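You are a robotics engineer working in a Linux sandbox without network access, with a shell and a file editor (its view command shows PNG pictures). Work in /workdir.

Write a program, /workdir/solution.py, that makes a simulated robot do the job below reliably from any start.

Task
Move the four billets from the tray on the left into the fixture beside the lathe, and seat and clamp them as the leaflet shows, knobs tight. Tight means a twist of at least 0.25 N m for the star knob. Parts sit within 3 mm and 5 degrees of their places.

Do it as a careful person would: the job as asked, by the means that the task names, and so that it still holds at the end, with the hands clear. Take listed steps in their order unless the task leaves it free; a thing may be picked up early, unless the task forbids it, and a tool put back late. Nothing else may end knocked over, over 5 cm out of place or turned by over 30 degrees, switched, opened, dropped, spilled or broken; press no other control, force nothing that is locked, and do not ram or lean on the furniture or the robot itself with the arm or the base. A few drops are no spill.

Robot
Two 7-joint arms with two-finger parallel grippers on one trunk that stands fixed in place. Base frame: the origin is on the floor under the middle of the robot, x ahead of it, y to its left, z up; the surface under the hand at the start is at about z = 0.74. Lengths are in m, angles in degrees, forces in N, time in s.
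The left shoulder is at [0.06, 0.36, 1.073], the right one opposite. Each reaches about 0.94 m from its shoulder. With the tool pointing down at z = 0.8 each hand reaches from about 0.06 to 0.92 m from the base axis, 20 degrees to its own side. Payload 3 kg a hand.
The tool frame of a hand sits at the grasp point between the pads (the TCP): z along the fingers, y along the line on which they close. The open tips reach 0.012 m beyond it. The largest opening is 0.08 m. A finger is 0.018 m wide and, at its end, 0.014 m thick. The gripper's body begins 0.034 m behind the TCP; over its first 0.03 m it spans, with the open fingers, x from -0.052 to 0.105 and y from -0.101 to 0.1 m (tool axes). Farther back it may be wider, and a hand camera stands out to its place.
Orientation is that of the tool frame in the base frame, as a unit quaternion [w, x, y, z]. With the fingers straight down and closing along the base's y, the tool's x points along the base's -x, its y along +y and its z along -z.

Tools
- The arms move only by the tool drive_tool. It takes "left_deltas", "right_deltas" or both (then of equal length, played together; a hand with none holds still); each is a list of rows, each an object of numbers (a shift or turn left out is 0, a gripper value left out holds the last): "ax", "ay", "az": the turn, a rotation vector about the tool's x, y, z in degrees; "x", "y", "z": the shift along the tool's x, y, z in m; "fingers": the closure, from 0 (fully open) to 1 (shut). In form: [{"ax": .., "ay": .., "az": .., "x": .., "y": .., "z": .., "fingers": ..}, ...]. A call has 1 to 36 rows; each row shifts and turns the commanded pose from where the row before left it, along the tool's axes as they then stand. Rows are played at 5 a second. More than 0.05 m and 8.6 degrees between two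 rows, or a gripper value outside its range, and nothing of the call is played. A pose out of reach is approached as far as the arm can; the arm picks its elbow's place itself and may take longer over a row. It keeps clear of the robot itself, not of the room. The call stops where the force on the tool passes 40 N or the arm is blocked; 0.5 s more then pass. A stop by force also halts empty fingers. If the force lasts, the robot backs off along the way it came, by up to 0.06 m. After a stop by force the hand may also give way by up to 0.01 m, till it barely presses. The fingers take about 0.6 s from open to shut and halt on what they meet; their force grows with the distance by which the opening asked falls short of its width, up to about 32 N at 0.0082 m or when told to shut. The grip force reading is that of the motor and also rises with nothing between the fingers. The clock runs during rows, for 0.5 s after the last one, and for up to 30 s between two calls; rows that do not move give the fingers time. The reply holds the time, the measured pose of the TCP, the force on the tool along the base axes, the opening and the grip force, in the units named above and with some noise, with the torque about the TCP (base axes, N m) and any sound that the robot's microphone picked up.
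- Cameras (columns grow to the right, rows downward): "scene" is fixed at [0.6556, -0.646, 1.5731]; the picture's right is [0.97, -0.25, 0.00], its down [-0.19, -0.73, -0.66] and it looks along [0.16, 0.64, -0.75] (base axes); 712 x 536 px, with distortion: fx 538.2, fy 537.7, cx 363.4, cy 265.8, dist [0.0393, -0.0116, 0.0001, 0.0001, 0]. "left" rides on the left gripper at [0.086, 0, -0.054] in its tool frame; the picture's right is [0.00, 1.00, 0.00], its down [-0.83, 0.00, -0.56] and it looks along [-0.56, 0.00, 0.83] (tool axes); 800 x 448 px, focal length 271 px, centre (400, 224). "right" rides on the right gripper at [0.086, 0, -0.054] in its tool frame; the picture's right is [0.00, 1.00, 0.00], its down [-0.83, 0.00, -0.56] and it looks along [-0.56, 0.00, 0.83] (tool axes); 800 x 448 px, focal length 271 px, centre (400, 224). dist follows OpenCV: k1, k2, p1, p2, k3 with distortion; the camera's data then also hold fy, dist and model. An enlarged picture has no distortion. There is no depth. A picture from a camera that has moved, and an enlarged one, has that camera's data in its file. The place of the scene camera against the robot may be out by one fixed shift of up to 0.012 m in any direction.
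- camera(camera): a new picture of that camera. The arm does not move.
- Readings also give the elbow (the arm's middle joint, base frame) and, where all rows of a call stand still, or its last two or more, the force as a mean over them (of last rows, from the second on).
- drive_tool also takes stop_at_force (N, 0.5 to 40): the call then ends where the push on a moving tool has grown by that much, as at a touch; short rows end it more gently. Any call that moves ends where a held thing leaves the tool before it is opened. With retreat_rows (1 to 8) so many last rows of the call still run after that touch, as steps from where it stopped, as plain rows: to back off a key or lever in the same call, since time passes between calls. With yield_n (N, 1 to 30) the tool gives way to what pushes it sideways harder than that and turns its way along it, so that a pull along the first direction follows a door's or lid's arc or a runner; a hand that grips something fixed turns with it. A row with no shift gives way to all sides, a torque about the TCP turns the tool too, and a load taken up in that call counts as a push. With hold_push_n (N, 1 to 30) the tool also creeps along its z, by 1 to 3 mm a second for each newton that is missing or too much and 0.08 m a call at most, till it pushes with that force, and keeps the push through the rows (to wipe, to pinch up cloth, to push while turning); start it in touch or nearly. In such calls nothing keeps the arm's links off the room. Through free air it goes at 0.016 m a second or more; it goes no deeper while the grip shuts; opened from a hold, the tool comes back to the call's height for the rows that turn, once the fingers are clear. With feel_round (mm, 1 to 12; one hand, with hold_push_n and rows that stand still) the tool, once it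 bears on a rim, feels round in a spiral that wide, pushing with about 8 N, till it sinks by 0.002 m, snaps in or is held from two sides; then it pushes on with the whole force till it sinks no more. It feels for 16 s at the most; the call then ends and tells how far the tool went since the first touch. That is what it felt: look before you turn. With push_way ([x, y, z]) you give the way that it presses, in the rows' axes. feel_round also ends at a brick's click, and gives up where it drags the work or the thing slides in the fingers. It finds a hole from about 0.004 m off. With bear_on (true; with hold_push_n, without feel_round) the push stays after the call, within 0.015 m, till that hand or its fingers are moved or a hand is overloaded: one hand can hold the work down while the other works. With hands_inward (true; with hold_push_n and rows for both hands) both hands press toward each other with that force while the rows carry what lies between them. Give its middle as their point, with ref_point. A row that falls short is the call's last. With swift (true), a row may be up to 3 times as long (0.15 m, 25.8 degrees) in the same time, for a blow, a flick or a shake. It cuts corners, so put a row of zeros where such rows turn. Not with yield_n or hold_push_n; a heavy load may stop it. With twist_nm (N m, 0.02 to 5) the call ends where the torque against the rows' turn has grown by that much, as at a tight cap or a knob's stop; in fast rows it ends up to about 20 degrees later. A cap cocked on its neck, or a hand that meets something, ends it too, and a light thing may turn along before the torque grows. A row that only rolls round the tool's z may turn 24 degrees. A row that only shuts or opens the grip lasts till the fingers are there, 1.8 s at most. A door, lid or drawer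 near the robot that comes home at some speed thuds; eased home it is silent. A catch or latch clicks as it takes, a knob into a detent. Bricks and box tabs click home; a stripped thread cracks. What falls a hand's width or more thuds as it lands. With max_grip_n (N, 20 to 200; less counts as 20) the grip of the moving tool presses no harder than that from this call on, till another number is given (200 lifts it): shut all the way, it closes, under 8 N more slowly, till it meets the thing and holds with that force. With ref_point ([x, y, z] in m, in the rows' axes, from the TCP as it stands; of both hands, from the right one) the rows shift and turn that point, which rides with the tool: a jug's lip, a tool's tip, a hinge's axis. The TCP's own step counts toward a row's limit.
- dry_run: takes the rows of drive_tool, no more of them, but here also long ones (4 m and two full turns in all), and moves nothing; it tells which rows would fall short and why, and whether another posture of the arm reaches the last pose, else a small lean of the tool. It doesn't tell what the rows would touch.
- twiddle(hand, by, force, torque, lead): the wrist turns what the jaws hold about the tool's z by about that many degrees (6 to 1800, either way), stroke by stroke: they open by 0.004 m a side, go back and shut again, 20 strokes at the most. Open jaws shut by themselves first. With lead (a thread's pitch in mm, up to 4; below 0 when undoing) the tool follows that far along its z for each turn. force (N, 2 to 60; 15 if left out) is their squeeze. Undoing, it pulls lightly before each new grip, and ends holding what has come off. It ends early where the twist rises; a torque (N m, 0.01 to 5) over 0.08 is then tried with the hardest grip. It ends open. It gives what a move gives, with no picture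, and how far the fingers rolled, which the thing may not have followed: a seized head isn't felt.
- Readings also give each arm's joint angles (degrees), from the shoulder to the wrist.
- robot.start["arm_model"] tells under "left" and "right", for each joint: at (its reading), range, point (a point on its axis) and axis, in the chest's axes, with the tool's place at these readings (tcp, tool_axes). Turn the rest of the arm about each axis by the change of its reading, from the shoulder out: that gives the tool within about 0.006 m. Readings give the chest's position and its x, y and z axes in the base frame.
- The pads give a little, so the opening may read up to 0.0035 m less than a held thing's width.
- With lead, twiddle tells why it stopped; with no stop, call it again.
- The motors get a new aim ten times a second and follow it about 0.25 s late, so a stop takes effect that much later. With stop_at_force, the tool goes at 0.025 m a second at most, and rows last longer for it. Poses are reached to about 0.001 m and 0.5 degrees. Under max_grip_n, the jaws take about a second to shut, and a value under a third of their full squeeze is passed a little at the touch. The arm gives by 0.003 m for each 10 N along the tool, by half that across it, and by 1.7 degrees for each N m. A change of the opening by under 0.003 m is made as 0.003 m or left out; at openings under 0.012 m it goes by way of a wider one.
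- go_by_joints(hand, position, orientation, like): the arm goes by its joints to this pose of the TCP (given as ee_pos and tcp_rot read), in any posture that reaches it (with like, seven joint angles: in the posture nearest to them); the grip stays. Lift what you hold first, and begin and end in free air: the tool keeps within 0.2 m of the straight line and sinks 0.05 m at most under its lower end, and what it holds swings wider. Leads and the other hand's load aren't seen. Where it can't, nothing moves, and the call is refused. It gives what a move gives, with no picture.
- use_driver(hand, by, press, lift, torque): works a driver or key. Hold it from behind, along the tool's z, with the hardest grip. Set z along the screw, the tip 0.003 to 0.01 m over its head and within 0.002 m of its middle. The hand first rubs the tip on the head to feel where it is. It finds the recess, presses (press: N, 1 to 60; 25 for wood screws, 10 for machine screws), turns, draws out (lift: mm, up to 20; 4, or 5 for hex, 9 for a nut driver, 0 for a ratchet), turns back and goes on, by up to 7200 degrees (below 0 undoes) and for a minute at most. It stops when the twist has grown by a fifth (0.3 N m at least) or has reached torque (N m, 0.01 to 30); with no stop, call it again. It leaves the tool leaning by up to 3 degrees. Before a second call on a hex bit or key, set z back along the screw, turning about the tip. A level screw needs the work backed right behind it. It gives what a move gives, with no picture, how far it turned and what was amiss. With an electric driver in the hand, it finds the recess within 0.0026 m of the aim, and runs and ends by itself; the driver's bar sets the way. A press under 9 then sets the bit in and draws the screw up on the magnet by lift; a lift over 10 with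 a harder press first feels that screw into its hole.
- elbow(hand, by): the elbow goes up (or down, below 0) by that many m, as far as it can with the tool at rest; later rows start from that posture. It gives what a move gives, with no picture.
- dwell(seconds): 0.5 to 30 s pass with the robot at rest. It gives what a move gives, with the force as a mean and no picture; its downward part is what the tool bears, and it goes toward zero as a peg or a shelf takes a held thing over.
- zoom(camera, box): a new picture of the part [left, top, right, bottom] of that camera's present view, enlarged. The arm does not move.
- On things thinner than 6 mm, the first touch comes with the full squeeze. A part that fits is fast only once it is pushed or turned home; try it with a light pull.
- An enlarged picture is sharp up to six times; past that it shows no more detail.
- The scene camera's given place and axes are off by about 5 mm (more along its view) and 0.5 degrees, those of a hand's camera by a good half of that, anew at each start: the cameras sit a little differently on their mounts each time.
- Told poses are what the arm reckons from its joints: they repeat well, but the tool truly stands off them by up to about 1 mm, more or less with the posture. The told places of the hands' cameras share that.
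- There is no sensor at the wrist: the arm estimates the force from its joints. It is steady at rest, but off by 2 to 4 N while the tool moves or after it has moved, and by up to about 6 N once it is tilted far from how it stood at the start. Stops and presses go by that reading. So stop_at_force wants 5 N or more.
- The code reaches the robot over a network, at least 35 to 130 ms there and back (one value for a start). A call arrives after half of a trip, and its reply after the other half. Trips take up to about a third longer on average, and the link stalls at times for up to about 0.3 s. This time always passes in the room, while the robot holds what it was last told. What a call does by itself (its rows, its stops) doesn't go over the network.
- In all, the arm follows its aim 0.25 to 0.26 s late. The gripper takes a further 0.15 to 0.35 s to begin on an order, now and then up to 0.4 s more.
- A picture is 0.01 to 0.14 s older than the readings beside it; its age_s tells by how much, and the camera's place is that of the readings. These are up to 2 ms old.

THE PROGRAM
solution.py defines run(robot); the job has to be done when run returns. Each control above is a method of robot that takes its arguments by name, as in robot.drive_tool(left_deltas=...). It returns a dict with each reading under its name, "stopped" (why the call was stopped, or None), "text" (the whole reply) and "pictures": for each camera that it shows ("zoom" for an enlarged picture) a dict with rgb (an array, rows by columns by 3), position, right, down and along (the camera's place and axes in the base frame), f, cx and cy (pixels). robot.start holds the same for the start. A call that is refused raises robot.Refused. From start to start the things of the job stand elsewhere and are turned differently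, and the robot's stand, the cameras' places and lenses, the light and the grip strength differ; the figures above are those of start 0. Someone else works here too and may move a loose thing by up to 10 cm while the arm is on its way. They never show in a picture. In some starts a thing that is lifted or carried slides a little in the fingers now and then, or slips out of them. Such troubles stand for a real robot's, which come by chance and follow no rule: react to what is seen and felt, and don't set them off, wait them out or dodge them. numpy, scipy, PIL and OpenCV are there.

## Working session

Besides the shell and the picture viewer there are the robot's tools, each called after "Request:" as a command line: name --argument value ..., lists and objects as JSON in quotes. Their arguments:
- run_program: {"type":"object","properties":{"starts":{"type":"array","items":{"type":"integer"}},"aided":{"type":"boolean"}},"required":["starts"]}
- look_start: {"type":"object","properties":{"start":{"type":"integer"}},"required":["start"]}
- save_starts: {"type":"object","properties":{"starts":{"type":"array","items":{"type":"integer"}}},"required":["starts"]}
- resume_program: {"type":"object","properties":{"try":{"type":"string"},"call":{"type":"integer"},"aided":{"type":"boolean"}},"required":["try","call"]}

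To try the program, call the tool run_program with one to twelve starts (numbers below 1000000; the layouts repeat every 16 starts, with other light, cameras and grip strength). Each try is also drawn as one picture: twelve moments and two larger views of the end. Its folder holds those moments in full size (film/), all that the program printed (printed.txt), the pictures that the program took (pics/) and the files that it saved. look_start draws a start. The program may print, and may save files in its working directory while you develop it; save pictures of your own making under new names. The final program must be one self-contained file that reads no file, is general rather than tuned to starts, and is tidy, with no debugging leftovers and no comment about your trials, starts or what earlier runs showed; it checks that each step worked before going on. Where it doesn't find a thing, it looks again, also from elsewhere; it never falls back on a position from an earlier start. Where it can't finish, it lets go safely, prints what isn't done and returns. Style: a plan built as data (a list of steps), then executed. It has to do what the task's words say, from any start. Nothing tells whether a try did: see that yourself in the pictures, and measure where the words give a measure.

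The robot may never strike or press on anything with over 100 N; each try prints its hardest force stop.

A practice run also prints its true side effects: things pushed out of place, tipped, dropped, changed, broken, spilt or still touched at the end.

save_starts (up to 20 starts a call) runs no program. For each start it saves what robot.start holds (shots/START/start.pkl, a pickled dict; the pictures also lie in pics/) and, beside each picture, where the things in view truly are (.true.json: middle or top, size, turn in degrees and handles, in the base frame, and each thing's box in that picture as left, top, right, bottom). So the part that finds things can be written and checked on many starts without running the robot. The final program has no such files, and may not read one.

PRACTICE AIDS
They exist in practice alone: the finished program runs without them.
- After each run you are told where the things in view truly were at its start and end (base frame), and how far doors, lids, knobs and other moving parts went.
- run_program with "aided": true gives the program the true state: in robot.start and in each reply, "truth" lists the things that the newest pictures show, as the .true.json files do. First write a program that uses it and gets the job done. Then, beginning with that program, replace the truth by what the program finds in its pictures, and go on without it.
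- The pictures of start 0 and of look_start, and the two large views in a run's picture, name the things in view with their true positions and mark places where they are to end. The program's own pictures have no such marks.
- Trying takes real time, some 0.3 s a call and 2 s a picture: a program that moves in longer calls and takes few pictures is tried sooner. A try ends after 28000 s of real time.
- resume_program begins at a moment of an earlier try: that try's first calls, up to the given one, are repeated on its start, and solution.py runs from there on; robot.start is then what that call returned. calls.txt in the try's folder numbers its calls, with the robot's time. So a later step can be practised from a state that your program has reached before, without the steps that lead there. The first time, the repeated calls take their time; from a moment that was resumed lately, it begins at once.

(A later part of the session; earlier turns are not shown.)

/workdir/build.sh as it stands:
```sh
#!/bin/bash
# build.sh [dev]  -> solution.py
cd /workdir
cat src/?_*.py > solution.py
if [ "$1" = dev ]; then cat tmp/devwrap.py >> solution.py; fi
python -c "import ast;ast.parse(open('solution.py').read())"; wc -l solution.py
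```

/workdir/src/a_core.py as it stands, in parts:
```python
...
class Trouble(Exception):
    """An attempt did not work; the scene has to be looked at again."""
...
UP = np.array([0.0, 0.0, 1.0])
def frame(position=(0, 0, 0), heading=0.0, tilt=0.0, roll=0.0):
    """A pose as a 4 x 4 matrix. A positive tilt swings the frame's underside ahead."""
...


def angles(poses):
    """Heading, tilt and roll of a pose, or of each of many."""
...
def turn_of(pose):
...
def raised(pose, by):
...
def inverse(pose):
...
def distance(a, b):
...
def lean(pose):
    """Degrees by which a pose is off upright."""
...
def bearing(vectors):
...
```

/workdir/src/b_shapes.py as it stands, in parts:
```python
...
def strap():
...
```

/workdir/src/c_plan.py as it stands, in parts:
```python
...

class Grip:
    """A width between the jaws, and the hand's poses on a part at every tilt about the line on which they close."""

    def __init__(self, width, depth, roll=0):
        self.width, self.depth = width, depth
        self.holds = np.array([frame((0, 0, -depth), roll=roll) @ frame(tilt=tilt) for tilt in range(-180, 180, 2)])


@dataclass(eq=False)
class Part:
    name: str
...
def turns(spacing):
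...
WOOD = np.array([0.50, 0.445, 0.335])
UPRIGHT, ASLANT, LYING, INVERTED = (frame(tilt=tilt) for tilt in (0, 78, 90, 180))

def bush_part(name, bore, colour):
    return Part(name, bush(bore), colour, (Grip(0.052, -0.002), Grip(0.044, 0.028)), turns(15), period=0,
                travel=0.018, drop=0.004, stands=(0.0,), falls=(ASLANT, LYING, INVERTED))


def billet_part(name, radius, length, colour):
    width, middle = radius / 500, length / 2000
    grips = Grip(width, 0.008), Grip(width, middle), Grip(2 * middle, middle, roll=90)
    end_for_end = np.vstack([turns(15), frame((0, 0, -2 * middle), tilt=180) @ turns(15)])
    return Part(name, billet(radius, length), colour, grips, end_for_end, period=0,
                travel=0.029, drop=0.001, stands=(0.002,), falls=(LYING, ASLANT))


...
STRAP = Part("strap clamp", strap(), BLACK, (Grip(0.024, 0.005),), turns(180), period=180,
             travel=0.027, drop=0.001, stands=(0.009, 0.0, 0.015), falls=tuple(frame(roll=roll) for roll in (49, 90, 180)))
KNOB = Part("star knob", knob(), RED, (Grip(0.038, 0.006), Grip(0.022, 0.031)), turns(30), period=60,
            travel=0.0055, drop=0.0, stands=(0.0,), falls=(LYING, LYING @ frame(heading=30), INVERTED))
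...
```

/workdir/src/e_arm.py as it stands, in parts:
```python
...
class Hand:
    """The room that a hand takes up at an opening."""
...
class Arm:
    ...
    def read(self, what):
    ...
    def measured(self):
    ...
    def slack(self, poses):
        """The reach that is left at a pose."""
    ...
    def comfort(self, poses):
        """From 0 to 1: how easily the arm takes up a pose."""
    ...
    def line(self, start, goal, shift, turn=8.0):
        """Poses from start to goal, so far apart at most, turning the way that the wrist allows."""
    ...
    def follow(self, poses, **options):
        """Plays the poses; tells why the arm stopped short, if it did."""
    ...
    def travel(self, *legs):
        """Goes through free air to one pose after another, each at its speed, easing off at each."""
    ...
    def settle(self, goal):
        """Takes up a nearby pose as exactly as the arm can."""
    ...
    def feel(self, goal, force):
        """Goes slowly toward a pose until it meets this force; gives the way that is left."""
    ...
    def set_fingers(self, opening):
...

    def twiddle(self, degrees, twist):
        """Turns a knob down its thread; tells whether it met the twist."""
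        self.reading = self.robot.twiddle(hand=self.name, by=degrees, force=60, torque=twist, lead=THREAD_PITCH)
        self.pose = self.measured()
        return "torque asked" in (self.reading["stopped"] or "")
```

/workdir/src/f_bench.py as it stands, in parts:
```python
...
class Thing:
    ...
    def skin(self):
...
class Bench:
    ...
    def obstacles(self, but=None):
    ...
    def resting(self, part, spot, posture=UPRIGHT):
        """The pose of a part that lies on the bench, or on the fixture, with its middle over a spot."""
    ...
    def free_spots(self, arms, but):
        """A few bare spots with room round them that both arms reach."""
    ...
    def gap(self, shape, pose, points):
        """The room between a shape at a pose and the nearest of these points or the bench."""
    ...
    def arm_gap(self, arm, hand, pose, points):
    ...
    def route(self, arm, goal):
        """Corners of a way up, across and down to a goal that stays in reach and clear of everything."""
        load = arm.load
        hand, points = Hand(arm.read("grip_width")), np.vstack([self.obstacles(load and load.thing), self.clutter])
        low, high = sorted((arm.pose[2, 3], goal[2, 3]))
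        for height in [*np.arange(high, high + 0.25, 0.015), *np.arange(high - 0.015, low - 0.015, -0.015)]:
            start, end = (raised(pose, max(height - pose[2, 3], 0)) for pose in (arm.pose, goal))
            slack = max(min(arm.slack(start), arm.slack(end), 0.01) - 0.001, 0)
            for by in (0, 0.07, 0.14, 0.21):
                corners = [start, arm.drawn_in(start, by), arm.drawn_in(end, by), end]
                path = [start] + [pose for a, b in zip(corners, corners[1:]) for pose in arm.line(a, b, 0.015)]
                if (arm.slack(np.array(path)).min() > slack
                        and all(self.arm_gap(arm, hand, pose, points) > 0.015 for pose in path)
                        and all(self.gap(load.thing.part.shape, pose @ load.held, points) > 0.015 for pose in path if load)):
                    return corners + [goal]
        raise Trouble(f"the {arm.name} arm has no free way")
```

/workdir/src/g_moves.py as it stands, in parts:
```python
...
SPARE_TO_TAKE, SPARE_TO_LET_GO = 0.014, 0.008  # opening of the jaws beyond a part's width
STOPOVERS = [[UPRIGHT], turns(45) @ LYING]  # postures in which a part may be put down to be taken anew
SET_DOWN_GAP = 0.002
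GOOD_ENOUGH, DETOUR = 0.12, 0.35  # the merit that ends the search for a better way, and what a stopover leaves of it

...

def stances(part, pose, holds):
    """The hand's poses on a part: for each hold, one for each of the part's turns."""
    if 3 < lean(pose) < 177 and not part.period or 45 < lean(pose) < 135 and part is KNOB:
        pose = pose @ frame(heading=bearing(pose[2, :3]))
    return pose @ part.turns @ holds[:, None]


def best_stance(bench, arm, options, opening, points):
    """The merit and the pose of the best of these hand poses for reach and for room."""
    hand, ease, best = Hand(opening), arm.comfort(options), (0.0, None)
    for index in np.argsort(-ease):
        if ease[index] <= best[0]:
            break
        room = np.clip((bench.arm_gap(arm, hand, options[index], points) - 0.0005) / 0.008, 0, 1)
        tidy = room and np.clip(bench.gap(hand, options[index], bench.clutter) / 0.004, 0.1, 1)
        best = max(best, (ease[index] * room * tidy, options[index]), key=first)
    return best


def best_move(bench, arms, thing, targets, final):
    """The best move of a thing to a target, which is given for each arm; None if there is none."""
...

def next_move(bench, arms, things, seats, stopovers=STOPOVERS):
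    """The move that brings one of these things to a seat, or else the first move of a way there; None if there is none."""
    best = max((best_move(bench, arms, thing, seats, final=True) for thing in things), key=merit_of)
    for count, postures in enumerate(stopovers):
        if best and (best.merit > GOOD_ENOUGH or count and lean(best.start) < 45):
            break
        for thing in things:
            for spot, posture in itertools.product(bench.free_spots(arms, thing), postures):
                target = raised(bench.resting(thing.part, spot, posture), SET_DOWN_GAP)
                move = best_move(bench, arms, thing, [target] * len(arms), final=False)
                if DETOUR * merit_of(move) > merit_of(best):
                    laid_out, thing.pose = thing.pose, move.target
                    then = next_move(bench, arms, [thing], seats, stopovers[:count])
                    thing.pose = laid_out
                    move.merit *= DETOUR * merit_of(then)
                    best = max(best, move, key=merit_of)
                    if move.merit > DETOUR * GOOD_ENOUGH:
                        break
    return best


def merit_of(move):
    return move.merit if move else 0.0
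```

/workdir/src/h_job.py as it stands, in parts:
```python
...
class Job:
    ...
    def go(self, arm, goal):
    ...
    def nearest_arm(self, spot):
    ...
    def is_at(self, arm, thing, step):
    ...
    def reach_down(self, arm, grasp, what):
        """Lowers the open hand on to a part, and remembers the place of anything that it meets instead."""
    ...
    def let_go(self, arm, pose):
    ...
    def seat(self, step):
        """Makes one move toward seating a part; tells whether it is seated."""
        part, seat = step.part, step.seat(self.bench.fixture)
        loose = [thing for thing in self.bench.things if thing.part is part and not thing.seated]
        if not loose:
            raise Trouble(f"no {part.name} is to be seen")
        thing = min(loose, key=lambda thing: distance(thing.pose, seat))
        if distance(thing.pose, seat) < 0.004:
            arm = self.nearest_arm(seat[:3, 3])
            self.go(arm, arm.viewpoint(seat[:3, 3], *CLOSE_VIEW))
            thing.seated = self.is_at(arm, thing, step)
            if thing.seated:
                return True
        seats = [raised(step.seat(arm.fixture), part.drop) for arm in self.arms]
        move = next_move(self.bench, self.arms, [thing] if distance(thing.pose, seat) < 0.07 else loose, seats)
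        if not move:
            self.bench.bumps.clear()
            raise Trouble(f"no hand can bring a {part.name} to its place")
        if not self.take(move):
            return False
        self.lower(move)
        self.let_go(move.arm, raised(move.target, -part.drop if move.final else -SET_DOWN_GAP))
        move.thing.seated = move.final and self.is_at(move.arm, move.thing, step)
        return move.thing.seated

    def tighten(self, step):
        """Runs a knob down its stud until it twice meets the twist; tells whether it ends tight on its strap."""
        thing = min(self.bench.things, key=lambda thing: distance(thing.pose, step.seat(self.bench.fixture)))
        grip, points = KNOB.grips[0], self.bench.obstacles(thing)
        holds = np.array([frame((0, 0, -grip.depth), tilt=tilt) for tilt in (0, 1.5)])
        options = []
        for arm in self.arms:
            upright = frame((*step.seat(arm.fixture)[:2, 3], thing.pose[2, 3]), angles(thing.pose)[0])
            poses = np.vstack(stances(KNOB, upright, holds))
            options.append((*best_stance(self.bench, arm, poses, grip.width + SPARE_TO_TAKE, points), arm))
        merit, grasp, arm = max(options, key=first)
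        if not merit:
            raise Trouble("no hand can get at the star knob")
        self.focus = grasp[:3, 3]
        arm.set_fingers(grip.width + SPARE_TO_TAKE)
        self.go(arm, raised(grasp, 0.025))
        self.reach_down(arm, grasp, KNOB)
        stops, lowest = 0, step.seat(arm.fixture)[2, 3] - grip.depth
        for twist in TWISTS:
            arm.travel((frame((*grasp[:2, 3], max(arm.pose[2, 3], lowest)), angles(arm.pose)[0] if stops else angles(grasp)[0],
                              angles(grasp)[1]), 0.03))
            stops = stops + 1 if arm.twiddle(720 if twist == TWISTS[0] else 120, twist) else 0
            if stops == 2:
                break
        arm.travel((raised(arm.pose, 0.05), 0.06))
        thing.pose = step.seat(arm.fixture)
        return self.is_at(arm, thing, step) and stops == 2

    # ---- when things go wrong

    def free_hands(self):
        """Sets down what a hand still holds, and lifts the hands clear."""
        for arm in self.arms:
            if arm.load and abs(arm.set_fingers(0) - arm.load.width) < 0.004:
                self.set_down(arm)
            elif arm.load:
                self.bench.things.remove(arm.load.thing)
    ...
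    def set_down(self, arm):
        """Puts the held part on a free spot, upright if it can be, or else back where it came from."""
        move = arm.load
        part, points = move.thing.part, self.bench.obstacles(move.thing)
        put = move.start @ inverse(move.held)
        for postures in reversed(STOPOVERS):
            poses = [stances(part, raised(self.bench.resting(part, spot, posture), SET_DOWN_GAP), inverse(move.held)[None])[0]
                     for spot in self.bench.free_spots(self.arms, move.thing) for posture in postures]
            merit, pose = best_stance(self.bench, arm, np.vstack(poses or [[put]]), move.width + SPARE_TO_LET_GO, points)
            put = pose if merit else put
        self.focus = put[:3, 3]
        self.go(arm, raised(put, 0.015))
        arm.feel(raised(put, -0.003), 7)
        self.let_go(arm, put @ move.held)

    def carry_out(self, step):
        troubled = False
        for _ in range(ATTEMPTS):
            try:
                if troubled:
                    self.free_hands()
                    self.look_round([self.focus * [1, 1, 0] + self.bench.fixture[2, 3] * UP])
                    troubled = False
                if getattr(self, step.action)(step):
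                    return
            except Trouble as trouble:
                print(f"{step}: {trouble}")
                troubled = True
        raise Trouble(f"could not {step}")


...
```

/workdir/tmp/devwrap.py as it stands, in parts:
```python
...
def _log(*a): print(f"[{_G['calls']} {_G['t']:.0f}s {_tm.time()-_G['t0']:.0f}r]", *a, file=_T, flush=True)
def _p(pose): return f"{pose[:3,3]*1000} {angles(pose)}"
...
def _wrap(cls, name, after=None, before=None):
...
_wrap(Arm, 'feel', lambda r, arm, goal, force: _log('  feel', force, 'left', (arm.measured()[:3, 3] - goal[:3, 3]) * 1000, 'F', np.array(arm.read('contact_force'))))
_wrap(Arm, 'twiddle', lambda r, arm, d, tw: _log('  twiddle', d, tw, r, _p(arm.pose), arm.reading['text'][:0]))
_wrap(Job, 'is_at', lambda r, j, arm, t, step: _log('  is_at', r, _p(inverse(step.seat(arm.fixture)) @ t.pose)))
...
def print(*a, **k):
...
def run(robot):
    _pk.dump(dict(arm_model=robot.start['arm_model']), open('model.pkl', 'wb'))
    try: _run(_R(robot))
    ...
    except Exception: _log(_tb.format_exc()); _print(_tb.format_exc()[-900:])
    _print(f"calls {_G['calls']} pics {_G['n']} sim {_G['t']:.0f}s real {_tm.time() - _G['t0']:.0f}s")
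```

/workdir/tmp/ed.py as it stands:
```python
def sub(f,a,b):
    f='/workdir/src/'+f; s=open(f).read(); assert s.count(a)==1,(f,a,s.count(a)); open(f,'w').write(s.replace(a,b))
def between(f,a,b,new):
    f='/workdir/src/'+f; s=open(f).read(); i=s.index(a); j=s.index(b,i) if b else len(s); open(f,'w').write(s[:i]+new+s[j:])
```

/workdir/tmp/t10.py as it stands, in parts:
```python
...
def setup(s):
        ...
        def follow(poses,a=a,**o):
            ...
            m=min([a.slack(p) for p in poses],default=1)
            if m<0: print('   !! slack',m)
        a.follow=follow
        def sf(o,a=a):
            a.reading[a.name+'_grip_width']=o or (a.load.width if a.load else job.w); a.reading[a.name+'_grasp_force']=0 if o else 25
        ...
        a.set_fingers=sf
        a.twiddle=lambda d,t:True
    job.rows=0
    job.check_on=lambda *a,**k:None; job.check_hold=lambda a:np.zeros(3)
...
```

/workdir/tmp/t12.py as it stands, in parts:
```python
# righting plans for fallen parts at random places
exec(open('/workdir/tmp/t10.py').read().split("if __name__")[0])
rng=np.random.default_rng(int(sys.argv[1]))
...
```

```bash
cd /workdir; grep -c SOUND runs/026_start48/trace.txt; grep SOUND runs/023*/trace.txt | cut -c1-220 | head; python - <<'EOF'
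exec(open('/workdir/tmp/ed.py').read())
between('e_arm.py','    def twiddle(self',None,'''    def pull_up(self, goal, idle):
        """Turns the hand toward a pose bit by bit until the twist on it is ample; gives the greatest that it felt."""
        twist = 0.0
        for pose in self.line(self.pose, goal, 0.01, 3.0):
            if twist > AMPLE_TWIST or self.follow([pose]):
                break
            twist = max(twist, self.read("moment")[2] - idle)
        return twist


''')
between('c_plan.py','THREAD_PITCH',None,'''STROKES, STROKE, STROKE_LEAD, STROKE_TILT = 30, 120, 0.0005, 12  # by which a knob is run down its stud
SURE_TWIST, AMPLE_TWIST = 0.42, 0.6  # N m; they exceed the 0.25 that counts as tight by more than a reading errs


''')
between('h_job.py','    def tighten(self','    # ---- when things go wrong','''    def tighten(self, step):
        """Runs a knob down its stud, stroke by stroke, and pulls it up; tells whether it ends tight on its strap."""
        thing = min(self.bench.things, key=lambda thing: distance(thing.pose, step.seat(self.bench.fixture)))
        arm, grip = self.nearest_arm(thing.pose[:3, 3] + 0.01 * LEFT), KNOB.grips[0]
        self.focus = middle = step.seat(arm.fixture)[:3, 3] - grip.depth * UP
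        begin, third, end = (frame(middle - share * STROKE_LEAD * UP, bearing(middle - arm.shoulder) + (0.5 - share) * STROKE,
                                   STROKE_TILT) for share in (0, 0.4, 1))
        arm.set_fingers(grip.width + SPARE_TO_TAKE)
        self.go(arm, raised(begin, 0.04))
        self.reach_down(arm, begin, KNOB)
        idle, resisted, twist = [], False, 0.0
        while twist < SURE_TWIST and len(idle) < STROKES:
            arm.settle(begin)
            idle.append(arm.read("moment")[2])
            if abs(arm.set_fingers(0) - grip.width) > 0.004:
                raise Trouble("the jaws did not close on the star knob")
            twist = arm.pull_up(third, np.mean(idle)) if resisted else 0.0
            resisted = not resisted and arm.follow(arm.line(begin, end, 0.01), twist_nm=SURE_TWIST)
            arm.set_fingers(grip.width + SPARE_TO_TAKE)
        arm.travel((raised(arm.pose, 0.05), 0.06))
        thing.pose = step.seat(arm.fixture)
        return self.is_at(arm, thing, step) and twist >= SURE_TWIST

''')
sub('h_job.py',"self.nearest_arm(thing.pose[:3, 3] + 0.01 * LEFT)","self.nearest_arm(thing.pose[:3, 3])")
sub('f_bench.py',"slack = max(min(arm.slack(start), arm.slack(end), 0.01) - 0.001, 0)","slack = max(min(arm.slack(start), arm.slack(end), 0.01) - 0.001, min(arm.slack(arm.pose) - 0.005, 0))")
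s=open('/workdir/tmp/devwrap.py').read()
s=s.replace("""_wrap(Arm, 'twiddle', lambda r, arm, d, tw: _log('  twiddle', d, tw, r, _p(arm.pose), arm.reading['text'][:0]))""",
"""_wrap(Arm, 'pull_up', lambda r, arm, g, idle: _log('  pull_up', round(r, 2), 'idle', round(idle, 2), 'left', round(angles(arm.pose)[0] - angles(g)[0]), 'F', np.array(arm.read('contact_force')), arm.read('grasp_force')))
_wrap(Arm, 'start_afresh', None, lambda arm: _log('   afresh', (arm.measured() - arm.pose)[:3, 3] * 1000, turn_of(inverse(arm.pose) @ arm.measured())))""")
s=s.replace("""real {_tm.time() - _G['t0']:.0f}s")""","""real {_tm.time() - _G['t0']:.0f}s cpu {_tm.process_time():.0f}s mem {__import__('resource').getrusage(0).ru_maxrss // 1024}")""")
open('/workdir/tmp/devwrap.py','w').write(s)
EOF
```

```text
0
```

```bash
cd /workdir; python - <<'EOF'
exec(open('/workdir/tmp/ed.py').read())
between('c_plan.py','class Grip:','@dataclass(eq=False)','''class Grip:
    """A width between the jaws, and the hand's poses on a part at every tilt about the line on which they close."""

    def __init__(self, width, depth, along=0.0, roll=0, back=0.0):
        self.width, self.depth = width, depth
        self.holds = np.array([frame((along, 0, -depth), roll=roll) @ frame(tilt=tilt) @ frame(back * UP)
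                               for tilt in range(-180, 180, 2)])


''')
sub('c_plan.py',"(Grip(0.052, -0.002), Grip(0.044, 0.028))","(Grip(0.052, -0.002), Grip(0.052, 0.005, back=BACK), Grip(0.044, 0.023, back=BACK))")
sub('c_plan.py',"grips = Grip(width, 0.008), Grip(width, middle), Grip(2 * middle, middle, roll=90)",
"grips = (Grip(width, 0.008), Grip(width, 0.013, back=BACK), Grip(width, middle, back=BACK),\n             Grip(2 * middle, middle, roll=90))")
sub('c_plan.py',"(Grip(0.038, 0.006), Grip(0.022, 0.031))","(Grip(0.038, 0.006), Grip(0.038, 0.0075, back=BACK), Grip(0.022, 0.025, back=BACK))")
sub('c_plan.py',"falls=tuple(frame(roll=roll) for roll in (49, 90, 180)))","falls=(LYING, *(frame(roll=roll) for roll in (49, 90, 180))))")
sub('c_plan.py',"UPRIGHT, ASLANT, LYING","BACK = 0.005  # a grip with the fingertips keeps a slanting hand off the bench\nUPRIGHT, ASLANT, LYING")
sub('g_moves.py',"STOPOVERS = [[UPRIGHT], turns(45) @ LYING]  # postures in which a part may be put down to be taken anew\n","")
between('g_moves.py','def next_move(','def merit_of','''def stopovers(part):
    """Postures in which a part may be put down to be taken anew: those one move from its seat, and those two."""
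    return [UPRIGHT], turns(45) @ part.falls[0]


def next_move(bench, arms, things, seats, stops=2):
    """The move that brings one of these things to a seat, or else the first move of a way there; None if there is none."""
    best = max((best_move(bench, arms, thing, seats, final=True) for thing in things), key=merit_of)
    for count, postures in enumerate(stopovers(things[0].part)[:stops]):
        if best and (best.merit > GOOD_ENOUGH or count and lean(best.start) < 45):
            break
        for thing in things:
            for spot, posture in itertools.product(bench.free_spots(arms, thing), postures):
                target = raised(bench.resting(thing.part, spot, posture), SET_DOWN_GAP)
                move = best_move(bench, arms, thing, [target] * len(arms), final=False)
                if DETOUR * merit_of(move) > merit_of(best):
                    laid_out, thing.pose = thing.pose, raised(move.target, -SET_DOWN_GAP)
                    move.merit *= DETOUR * merit_of(next_move(bench, arms, [thing], seats, count))
                    thing.pose = laid_out
                    best = max(best, move, key=merit_of)
                    if move.merit > DETOUR * GOOD_ENOUGH:
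                        break
    return best


''')
sub('h_job.py',"reversed(STOPOVERS)","reversed(stopovers(part))")
EOF
timeout 570 python tmp/t12.py 0 1,2,4,6,10,12 2
```

```text
near left black seat  lean 78 [0.8  0.15] h-174 l*0.06 w52 26>-52; l0.49 w52 -0>0; 32s
near left black seat  lean 78 [0.8  0.17] h38 l*0.03 w52 -0>-0; r0.12 w52 -54>24; 74s
near left black seat  lean 90 [0.81 0.05] h-168 l*0.02 w44 14>2; r0.11 w52 -36>42; 51s
near left black seat  lean 90 [0.79 0.17] h-28 l*0.03 w52 -2>10; l0.11 w52 -36>42; 66s
near left black seat  lean 180 [0.84 0.13] h179 <no hand can bring a black seat bush to its place> 1s
near left black seat  lean 180 [0.78 0.14] h54 <no hand can bring a black seat bush to its place> 2s
far right bronze seat lean 78 [0.72 0.11] h80 l*0.03 w52 32>-46; r0.29 w52 10>10; 35s
far right bronze seat lean 78 [0.72 0.16] h-5 l*0.03 w52 18>-60; r0.29 w52 10>10; 39s
far right bronze seat lean 90 [0.74 0.2 ] h26 l*0.01 w44 -20>-32; r0.05 w52 -56>22; 74s
far right bronze seat lean 90 [0.78 0.16] h-58 l*0.02 w52 -6>6; r0.07 w52 -58>20; 76s
far right bronze seat lean 180 [0.71 0.2 ] h44 <no hand can bring a bronze seat bush to its place> 2s
far right bronze seat lean 180 [0.67 0.08] h103 <no hand can bring a bronze seat bush to its place> 2s
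far left long alumin lean 90 [0.72 0.42] h107 l*0.02 w36 -0>0; r*0.07 w36 30>-60; r0.55 w36 22>22; 81s
far left long alumin lean 90 [0.72 0.39] h-108 l*0.06 w36 30>-60; r0.54 w36 22>22; 26s
```

```bash
cd /workdir; python - <<'EOF'
exec(open('/workdir/tmp/ed.py').read())
between('g_moves.py','@dataclass','def stances','''@dataclass
class Move:
    merit: float
    arm: Arm
    thing: Thing
    width: float  # between the jaws
    held: np.ndarray  # the part's pose in the hand
    start: np.ndarray  # the part's pose where it is taken,
    target: np.ndarray  # where it is let go,
    rest: np.ndarray  # and where it comes to rest
    final: bool


''')
between('g_moves.py','def best_stance(',None,'''def ample(gap):
    """From 0 to 1: how easily a hand gets by with this much room."""
    return np.clip((gap - 0.0005) / 0.008, 0, 1)


def promise(bench, arm, hand, poses):
    """The merit that hand poses would have on a bare bench."""
    return arm.comfort(poses) * ample((poses[..., 2, :3] @ hand.skin.T).min(-1) + poses[..., 2, 3] - bench.level)


def best_stance(bench, arm, hand, poses, points, to_beat=0.0):
    """The merit and the pose of the best of these hand poses for reach and for room."""
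    bounds, best = promise(bench, arm, hand, poses), (0.0, None)
    for index in np.argsort(-bounds):
        if bounds[index] <= max(best[0], to_beat):
            break
        pose = poses[index]
        merit = min(bounds[index], arm.comfort(pose) * ample(bench.arm_gap(arm, hand, pose, points)))
        if merit > best[0]:
            best = max(best, (merit * np.clip(bench.gap(hand, pose, bench.clutter) / 0.004, 0.1, 1), pose), key=first)
    return best


def best_move(bench, arms, thing, ends, final):
    """The best move of a thing, given a target and a rest for each arm; None if there is none."""
    part, best = thing.part, None
    without = bench.obstacles(thing)
    everything = np.vstack([without, thing.skin])
    for grip, (arm, (target, rest)) in itertools.product(part.grips[:1] if final else part.grips, zip(arms, ends)):
        picks, puts = stances(part, thing.pose, grip.holds), stances(part, target, grip.holds)
        taking, leaving = Hand(grip.width + SPARE_TO_TAKE), Hand(grip.width + SPARE_TO_LET_GO)
        bounds = promise(bench, arm, taking, picks).max(1) * promise(bench, arm, leaving, puts).max(1)
        for index in np.argsort(-bounds):
            if bounds[index] <= merit_of(best):
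                break
            take, pick = best_stance(bench, arm, taking, picks[index], everything, merit_of(best))
            if take > merit_of(best):
                leave, put = best_stance(bench, arm, leaving, puts[index], without, merit_of(best) / take)
                if take * leave > merit_of(best):
                    held = inverse(grip.holds[index])
                    best = Move(take * leave, arm, thing, grip.width, held, pick @ held, put @ held, rest, final)
    return best


def stopovers(bench, arms, thing, lying):
    """Targets on the bench from which a thing may be taken anew, each with the pose in which it comes to rest."""
    part = thing.part
    postures = [(turn @ LYING, turn @ part.falls[0]) for turn in turns(45)] if lying else [(UPRIGHT, UPRIGHT)]
    return [(raised(bench.resting(part, spot, held), SET_DOWN_GAP), bench.resting(part, spot, free))
            for spot in bench.free_spots(arms, thing) for held, free in postures]


def next_move(bench, arms, things, seats, stops=2):
    """The move that brings one of these things to a seat, or else the first move of a way there; None if there is none."""
    ends = [(raised(seat, things[0].part.drop), seat) for seat in seats]
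    best = max((best_move(bench, arms, thing, ends, final=True) for thing in things), key=merit_of)
    for later_stops, thing in itertools.product(range(stops), things):
        if best and (best.merit > GOOD_ENOUGH or later_stops and lean(best.start) < 45):
            break
        for end in stopovers(bench, arms, thing, lying=later_stops):
            move = best_move(bench, arms, thing, [end] * len(arms), final=False)
            if DETOUR * merit_of(move) > merit_of(best):
                laid_out, thing.pose = thing.pose, move.rest
                move.merit *= DETOUR * merit_of(next_move(bench, arms, [thing], seats, later_stops))
                thing.pose = laid_out
                best = max(best, move, key=merit_of)
                if move.merit > DETOUR * GOOD_ENOUGH:
                    break
    return best if merit_of(best) else None


def merit_of(move):
    return move.merit if move else 0.0


''')
sub('h_job.py',"seats = [raised(step.seat(arm.fixture), part.drop) for arm in self.arms]","seats = [step.seat(arm.fixture) for arm in self.arms]")
sub('h_job.py',"self.let_go(move.arm, raised(move.target, -part.drop if move.final else -SET_DOWN_GAP))","self.let_go(move.arm, move.rest)")
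between('h_job.py',"        part, points = move.thing.part, self.bench.obstacles(move.thing)\n        put = move.start","    def carry_out",'''        hand, points, hold = Hand(move.width + SPARE_TO_LET_GO), self.bench.obstacles(move.thing), inverse(move.held)
        put, rest = move.start @ hold, move.start
        for lying in (True, False):
            merit, pose, settled = max(((*best_stance(self.bench, arm, hand, stances(move.thing.part, target, hold[None])[0], points), settled)
                                        for target, settled in stopovers(self.bench, self.arms, move.thing, lying)), key=first, default=(0, 0, 0))
            put, rest = (pose, settled) if merit else (put, rest)
        self.focus = put[:3, 3]
        self.go(arm, raised(put, 0.015))
        arm.feel(raised(put, -0.003), 7)
        self.let_go(arm, rest)

''')
s=open('/workdir/tmp/t10.py').read()
s=s.replace("        a.twiddle=lambda d,t:True\n","        a.pull_up=lambda g,i:1\n        a.reading[a.name+'_moment']=[0,0,0]\n").replace("            if m<0: print('   !! slack',m)\n","            if m<0: print('   !! slack',m)\n            if 'twist_nm' in o: return 'twist'\n")
open('/workdir/tmp/t10.py','w').write(s)
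EOF
(timeout 570 python tmp/t12.py 0 1,2,4,6,10,12 2 > tmp/o1.txt 2>&1 &) ; timeout 300 python tmp/t10.py 0 1 2 4 7 11 12 14; sleep 200; cat tmp/o1.txt
```

```text
0 12 r0.08/18 l0.44/2 l*0.09/0 r0.29/10 l0.06/-44 l0.51/22 l0.82/0 l*0.20/0 r0.68/10 l0.68/12 r0.07/8 r0.05/0 r0.72/8 r0.81/0 rows 1460 11 s
1 12 r0.08/18 l0.30/8 r0.24/12 l*0.04/34 r0.49/0 l0.52/22 l0.83/0 l*0.20/0 r0.68/10 l0.69/12 r0.07/8 r0.05/0 r0.72/8 r0.81/0 rows 1507 11 s
2 12 r0.08/18 l0.35/4 r0.11/20 l0.06/-44 l0.52/22 l0.83/0 l*0.20/0 r0.68/10 l0.69/12 r0.66/8 r0.05/0 r0.72/8 r0.81/0 rows 1416 9 s
4 12 r0.08/18 l0.49/0 r0.29/10 l0.07/-44 l0.52/22 l0.83/0 l*0.20/0 r0.68/10 l0.69/12 r0.06/8 r0.04/22 r0.72/8 r0.80/0 rows 1373 9 s
7 12 r0.08/18 l0.49/0 r0.29/10 l0.15/24 l0.51/22 l0.79/2 l*0.20/0 r0.68/10 l0.68/12 r0.06/10 r0.03/24 r0.72/8 r0.80/0 rows 1365 9 s
11 12 r0.08/18 l0.31/6 r0.29/10 l0.04/-42 l0.51/22 l0.82/0 l*0.20/0 r0.68/10 l0.68/12 r0.67/8 r0.05/0 r0.72/8 r0.81/0 rows 1483 9 s
12 12 r0.08/18 l0.43/0 r0.22/14 l*0.06/34 r0.49/0 l0.51/22 l0.82/0 l*0.20/0 r0.68/10 l0.68/12 r0.07/8 r0.04/24 r0.72/8 r0.81/0 rows 1569 10 s
14 12 r0.08/18 l0.40/4 r0.12/18 l0.07/-44 l0.51/22 l0.74/6 l*0.20/0 r0.68/10 l0.68/12 r0.06/8 r0.04/6 r0.71/8 r0.80/0 rows 1496 9 s
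near left black seat  lean 78 [0.8  0.15] h-174 l*0.06 w52 26>-52; l0.49 w52 0>0; 18s
near left black seat  lean 78 [0.8  0.17] h38 l*0.03 w52 -0>12; r0.12 w52 -54>24; 65s
near left black seat  lean 90 [0.81 0.05] h-168 l*0.02 w44 14>14; r0.11 w52 -36>42; 41s
near left black seat  lean 90 [0.79 0.17] h-28 l*0.03 w52 0>0; l0.11 w52 -36>42; 48s
near left black seat  lean 180 [0.84 0.13] h179 l*0.00 w44 34>-56; r0.08 w52 18>-60; 48s
near left black seat  lean 180 [0.78 0.14] h54 l*0.01 w44 32>-58; l0.08 w52 32>-46; 35s
```

```bash
cd /workdir; pkill -f t12.py; timeout 500 python -m cProfile -s cumtime tmp/t12.py 0 6 1 2>&1 | head -42 | cut -c1-150
```

```text
far right short brass lean 90 [0.71 0.28] h-174 l*0.05 w30 30>-60; r0.68 w30 10>10; 13s
far right short brass lean 78 [0.72 0.29] h-5 l*0.05 w30 26>-52; r0.68 w30 10>10; 17s
         10703163 function calls (10650325 primitive calls) in 31.114 seconds

   Ordered by: cumulative time

   ncalls  tottime  percall  cumtime  percall filename:lineno(function)
    516/1    0.031    0.000   31.116   31.116 {built-in method builtins.exec}
        1    0.001    0.001   31.116   31.116 t12.py:1(<module>)
        4    0.000    0.000   30.373    7.593 <string>:1158(seat)
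    168/4    0.007    0.000   30.057    7.514 <string>:960(next_move)
      332    0.089    0.000   29.096    0.088 <string>:931(best_move)
    12988    0.178    0.000   15.338    0.001 <string>:918(best_stance)
    16284    1.500    0.000   13.982    0.001 <string>:913(promise)
61283/24845    0.024    0.000   13.455    0.001 {built-in method builtins.max}
      336    0.001    0.000   13.440    0.040 <string>:963(<genexpr>)
    51277    1.660    0.000   12.219    0.000 <string>:584(comfort)
    36748    0.105    0.000    8.263    0.000 <string>:858(arm_gap)
   590442    8.157    0.000    8.157    0.000 {method 'reduce' of 'numpy.ufunc' objects}
    48999    1.160    0.000    7.574    0.000 <string>:850(gap)
    49747    3.445    0.000    5.082    0.000 <string>:103(gaps)
   202176    0.096    0.000    4.372    0.000 {method 'min' of 'numpy.ndarray' objects}
   202176    0.054    0.000    4.276    0.000 _methods.py:45(_amin)
    51841    0.284    0.000    3.705    0.000 <string>:576(slack)
    88589    1.359    0.000    3.173    0.000 <string>:569(wrist)
    51302    0.871    0.000    2.637    0.000 numeric.py:1556(cross)
   193076    0.788    0.000    2.629    0.000 _linalg.py:2623(norm)
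   140102    0.497    0.000    2.221    0.000 <string>:59(unit)
   106331    0.056    0.000    1.802    0.000 {method 'max' of 'numpy.ndarray' objects}
   106331    0.030    0.000    1.746    0.000 _methods.py:41(_amax)
    51831    1.303    0.000    1.587    0.000 <string>:28(angles)
       71    0.004    0.000    1.483    0.021 __init__.py:1(<module>)
   153906    0.396    0.000    1.468    0.000 numeric.py:1482(moveaxis)
    51823    0.422    0.000    1.357    0.000 <string>:580(twist)
     3296    1.038    0.000    1.258    0.000 <string>:901(stances)
   146997    1.083    0.000    1.083    0.000 {method 'compress' of 'numpy.ndarray' objects}
       68    0.001    0.000    0.939    0.014 <string>:952(stopovers)
   307844    0.581    0.000    0.898    0.000 numeric.py:1420(normalize_axis_tuple)
       68    0.067    0.001    0.881    0.013 <string>:836(free_spots)
    36748    0.107    0.000    0.840    0.000 distance.py:2793(cdist)
        1    0.000    0.000    0.720    0.720 <string>:1(<module>)
   119137    0.134    0.000    0.661    0.000 fromnumeric.py:2241(clip)
```

```bash
cd /workdir; python - <<'EOF'
exec(open('/workdir/tmp/ed.py').read())
sub('g_moves.py',"GOOD_ENOUGH, DETOUR = 0.12, 0.35  # the merit that ends the search for a better way, and what a stopover leaves of it",
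"GOOD_ENOUGH = 0.12, 0.025, 0.01  # the merit that ends the search for a way with no stopover, with one and with two\nDETOUR = 0.35  # what a stopover leaves of the merit")
sub('g_moves.py',"best.merit > GOOD_ENOUGH or","best.merit > GOOD_ENOUGH[later_stops] or")
sub('g_moves.py',"if move.merit > DETOUR * GOOD_ENOUGH:","if best is move and move.merit > GOOD_ENOUGH[later_stops + 1]:")
EOF
./build.sh dev; timeout 400 python tmp/t12.py 0 1,2,4,6,10,12 2
```

```text
1344 solution.py
near left black seat  lean 78 [0.8  0.15] h-174 l*0.06 w52 26>-52; l0.49 w52 0>0; 1s
near left black seat  lean 78 [0.8  0.17] h38 l*0.02 w52 -6>6; l0.10 w52 -36>42; 5s
near left black seat  lean 90 [0.81 0.05] h-168 l*0.02 w44 14>14; l0.10 w52 -36>42; 6s
near left black seat  lean 90 [0.79 0.17] h-28 l*0.03 w52 0>0; l0.10 w52 -36>42; 5s
near left black seat  lean 180 [0.84 0.13] h179 l*0.00 w44 34>-56; r0.08 w52 18>-60; 21s
near left black seat  lean 180 [0.78 0.14] h54 l*0.01 w44 32>-58; l0.08 w52 32>-46; 45s
far right bronze seat lean 78 [0.72 0.11] h80 l*0.03 w52 32>-46; r0.29 w52 10>10; 1s
far right bronze seat lean 78 [0.72 0.16] h-5 l*0.03 w52 18>-60; r0.29 w52 10>10; 1s
far right bronze seat lean 90 [0.74 0.2 ] h26 l*0.01 w44 20>20; l*0.04 w52 -44>34; r0.29 w52 10>10; 22s
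far right bronze seat lean 90 [0.78 0.16] h-58 l*0.01 w52 0>0; r*0.04 w52 34>-44; r0.29 w52 10>10; 1s
far right bronze seat lean 180 [0.71 0.2 ] h44 l*0.00 w44 32>-58; l*0.04 w52 34>-44; r0.29 w52 10>10; 16s
far right bronze seat lean 180 [0.67 0.08] h103 l*0.00 w44 -56>34; r0.07 w52 -58>20; 19s
far left long alumin lean 90 [0.72 0.42] h107 l*0.02 w36 -0>-0; r*0.07 w36 30>-60; r0.55 w36 22>22; 2s
far left long alumin lean 90 [0.72 0.39] h-108 l*0.06 w36 30>-60; r0.55 w36 22>22; 0s
far left long alumin lean 78 [0.78 0.33] h162 l*0.01 w36 -0>12; l*0.07 w36 -46>44; r0.54 w36 22>22; 8s
far left long alumin lean 78 [0.72 0.32] h-31 l*0.02 w36 14>2; r*0.06 w36 30>-60; r0.54 w36 22>22; 1s
far right short brass lean 90 [0.71 0.3 ] h168 l*0.01 w30 28>-62; r0.68 w30 10>10; 14s
far right short brass lean 90 [0.63 0.31] h79 l*0.01 w62 0>-0; r*0.06 w30 28>-62; r0.68 w30 10>10; 18s
far right short brass lean 78 [0.66 0.34] h154 l*0.01 w30 32>-46; r0.68 w30 10>10; 13s
far right short brass lean 78 [0.8  0.35] h168 l*0.10 w30 32>-46; r0.68 w30 10>10; 0s
left star knob lean 90 [ 0.63 -0.28] h140 r0.21 w38 -46>44; 0s
left star knob lean 90 [ 0.69 -0.3 ] h31 r*0.04 w38 -8>-8; r0.20 w38 30>-60; 0s
left star knob lean 90 [ 0.59 -0.21] h-76 r0.17 w38 30>-60; 0s
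left star knob lean 90 [ 0.73 -0.21] h46 r*0.05 w38 -8>-8; r0.20 w38 30>-60; 0s
left star knob lean 180 [ 0.67 -0.12] h-34 l*0.01 w22 -60>30; l0.25 w38 -52>38; 2s
left star knob lean 180 [ 0.64 -0.16] h116 r*0.00 w22 -58>32; l0.21 w38 30>-60; 2s
right star knob lean 90 [ 0.59 -0.25] h-49 r0.11 w38 30>-60; 0s
right star knob lean 90 [ 0.74 -0.26] h-81 r*0.03 w38 0>0; l0.12 w38 30>-60; 0s
right star knob lean 90 [ 0.75 -0.35] h131 r0.24 w38 -48>42; 0s
right star knob lean 90 [ 0.66 -0.25] h-25 r0.24 w38 -48>42; 0s
right star knob lean 180 [ 0.71 -0.42] h-69 r*0.00 w22 -60>30; l0.13 w38 30>-60; 2s
right star knob lean 180 [ 0.7  -0.18] h137 r*0.00 w22 36>-54; l0.11 w38 30>-60; 2s
```

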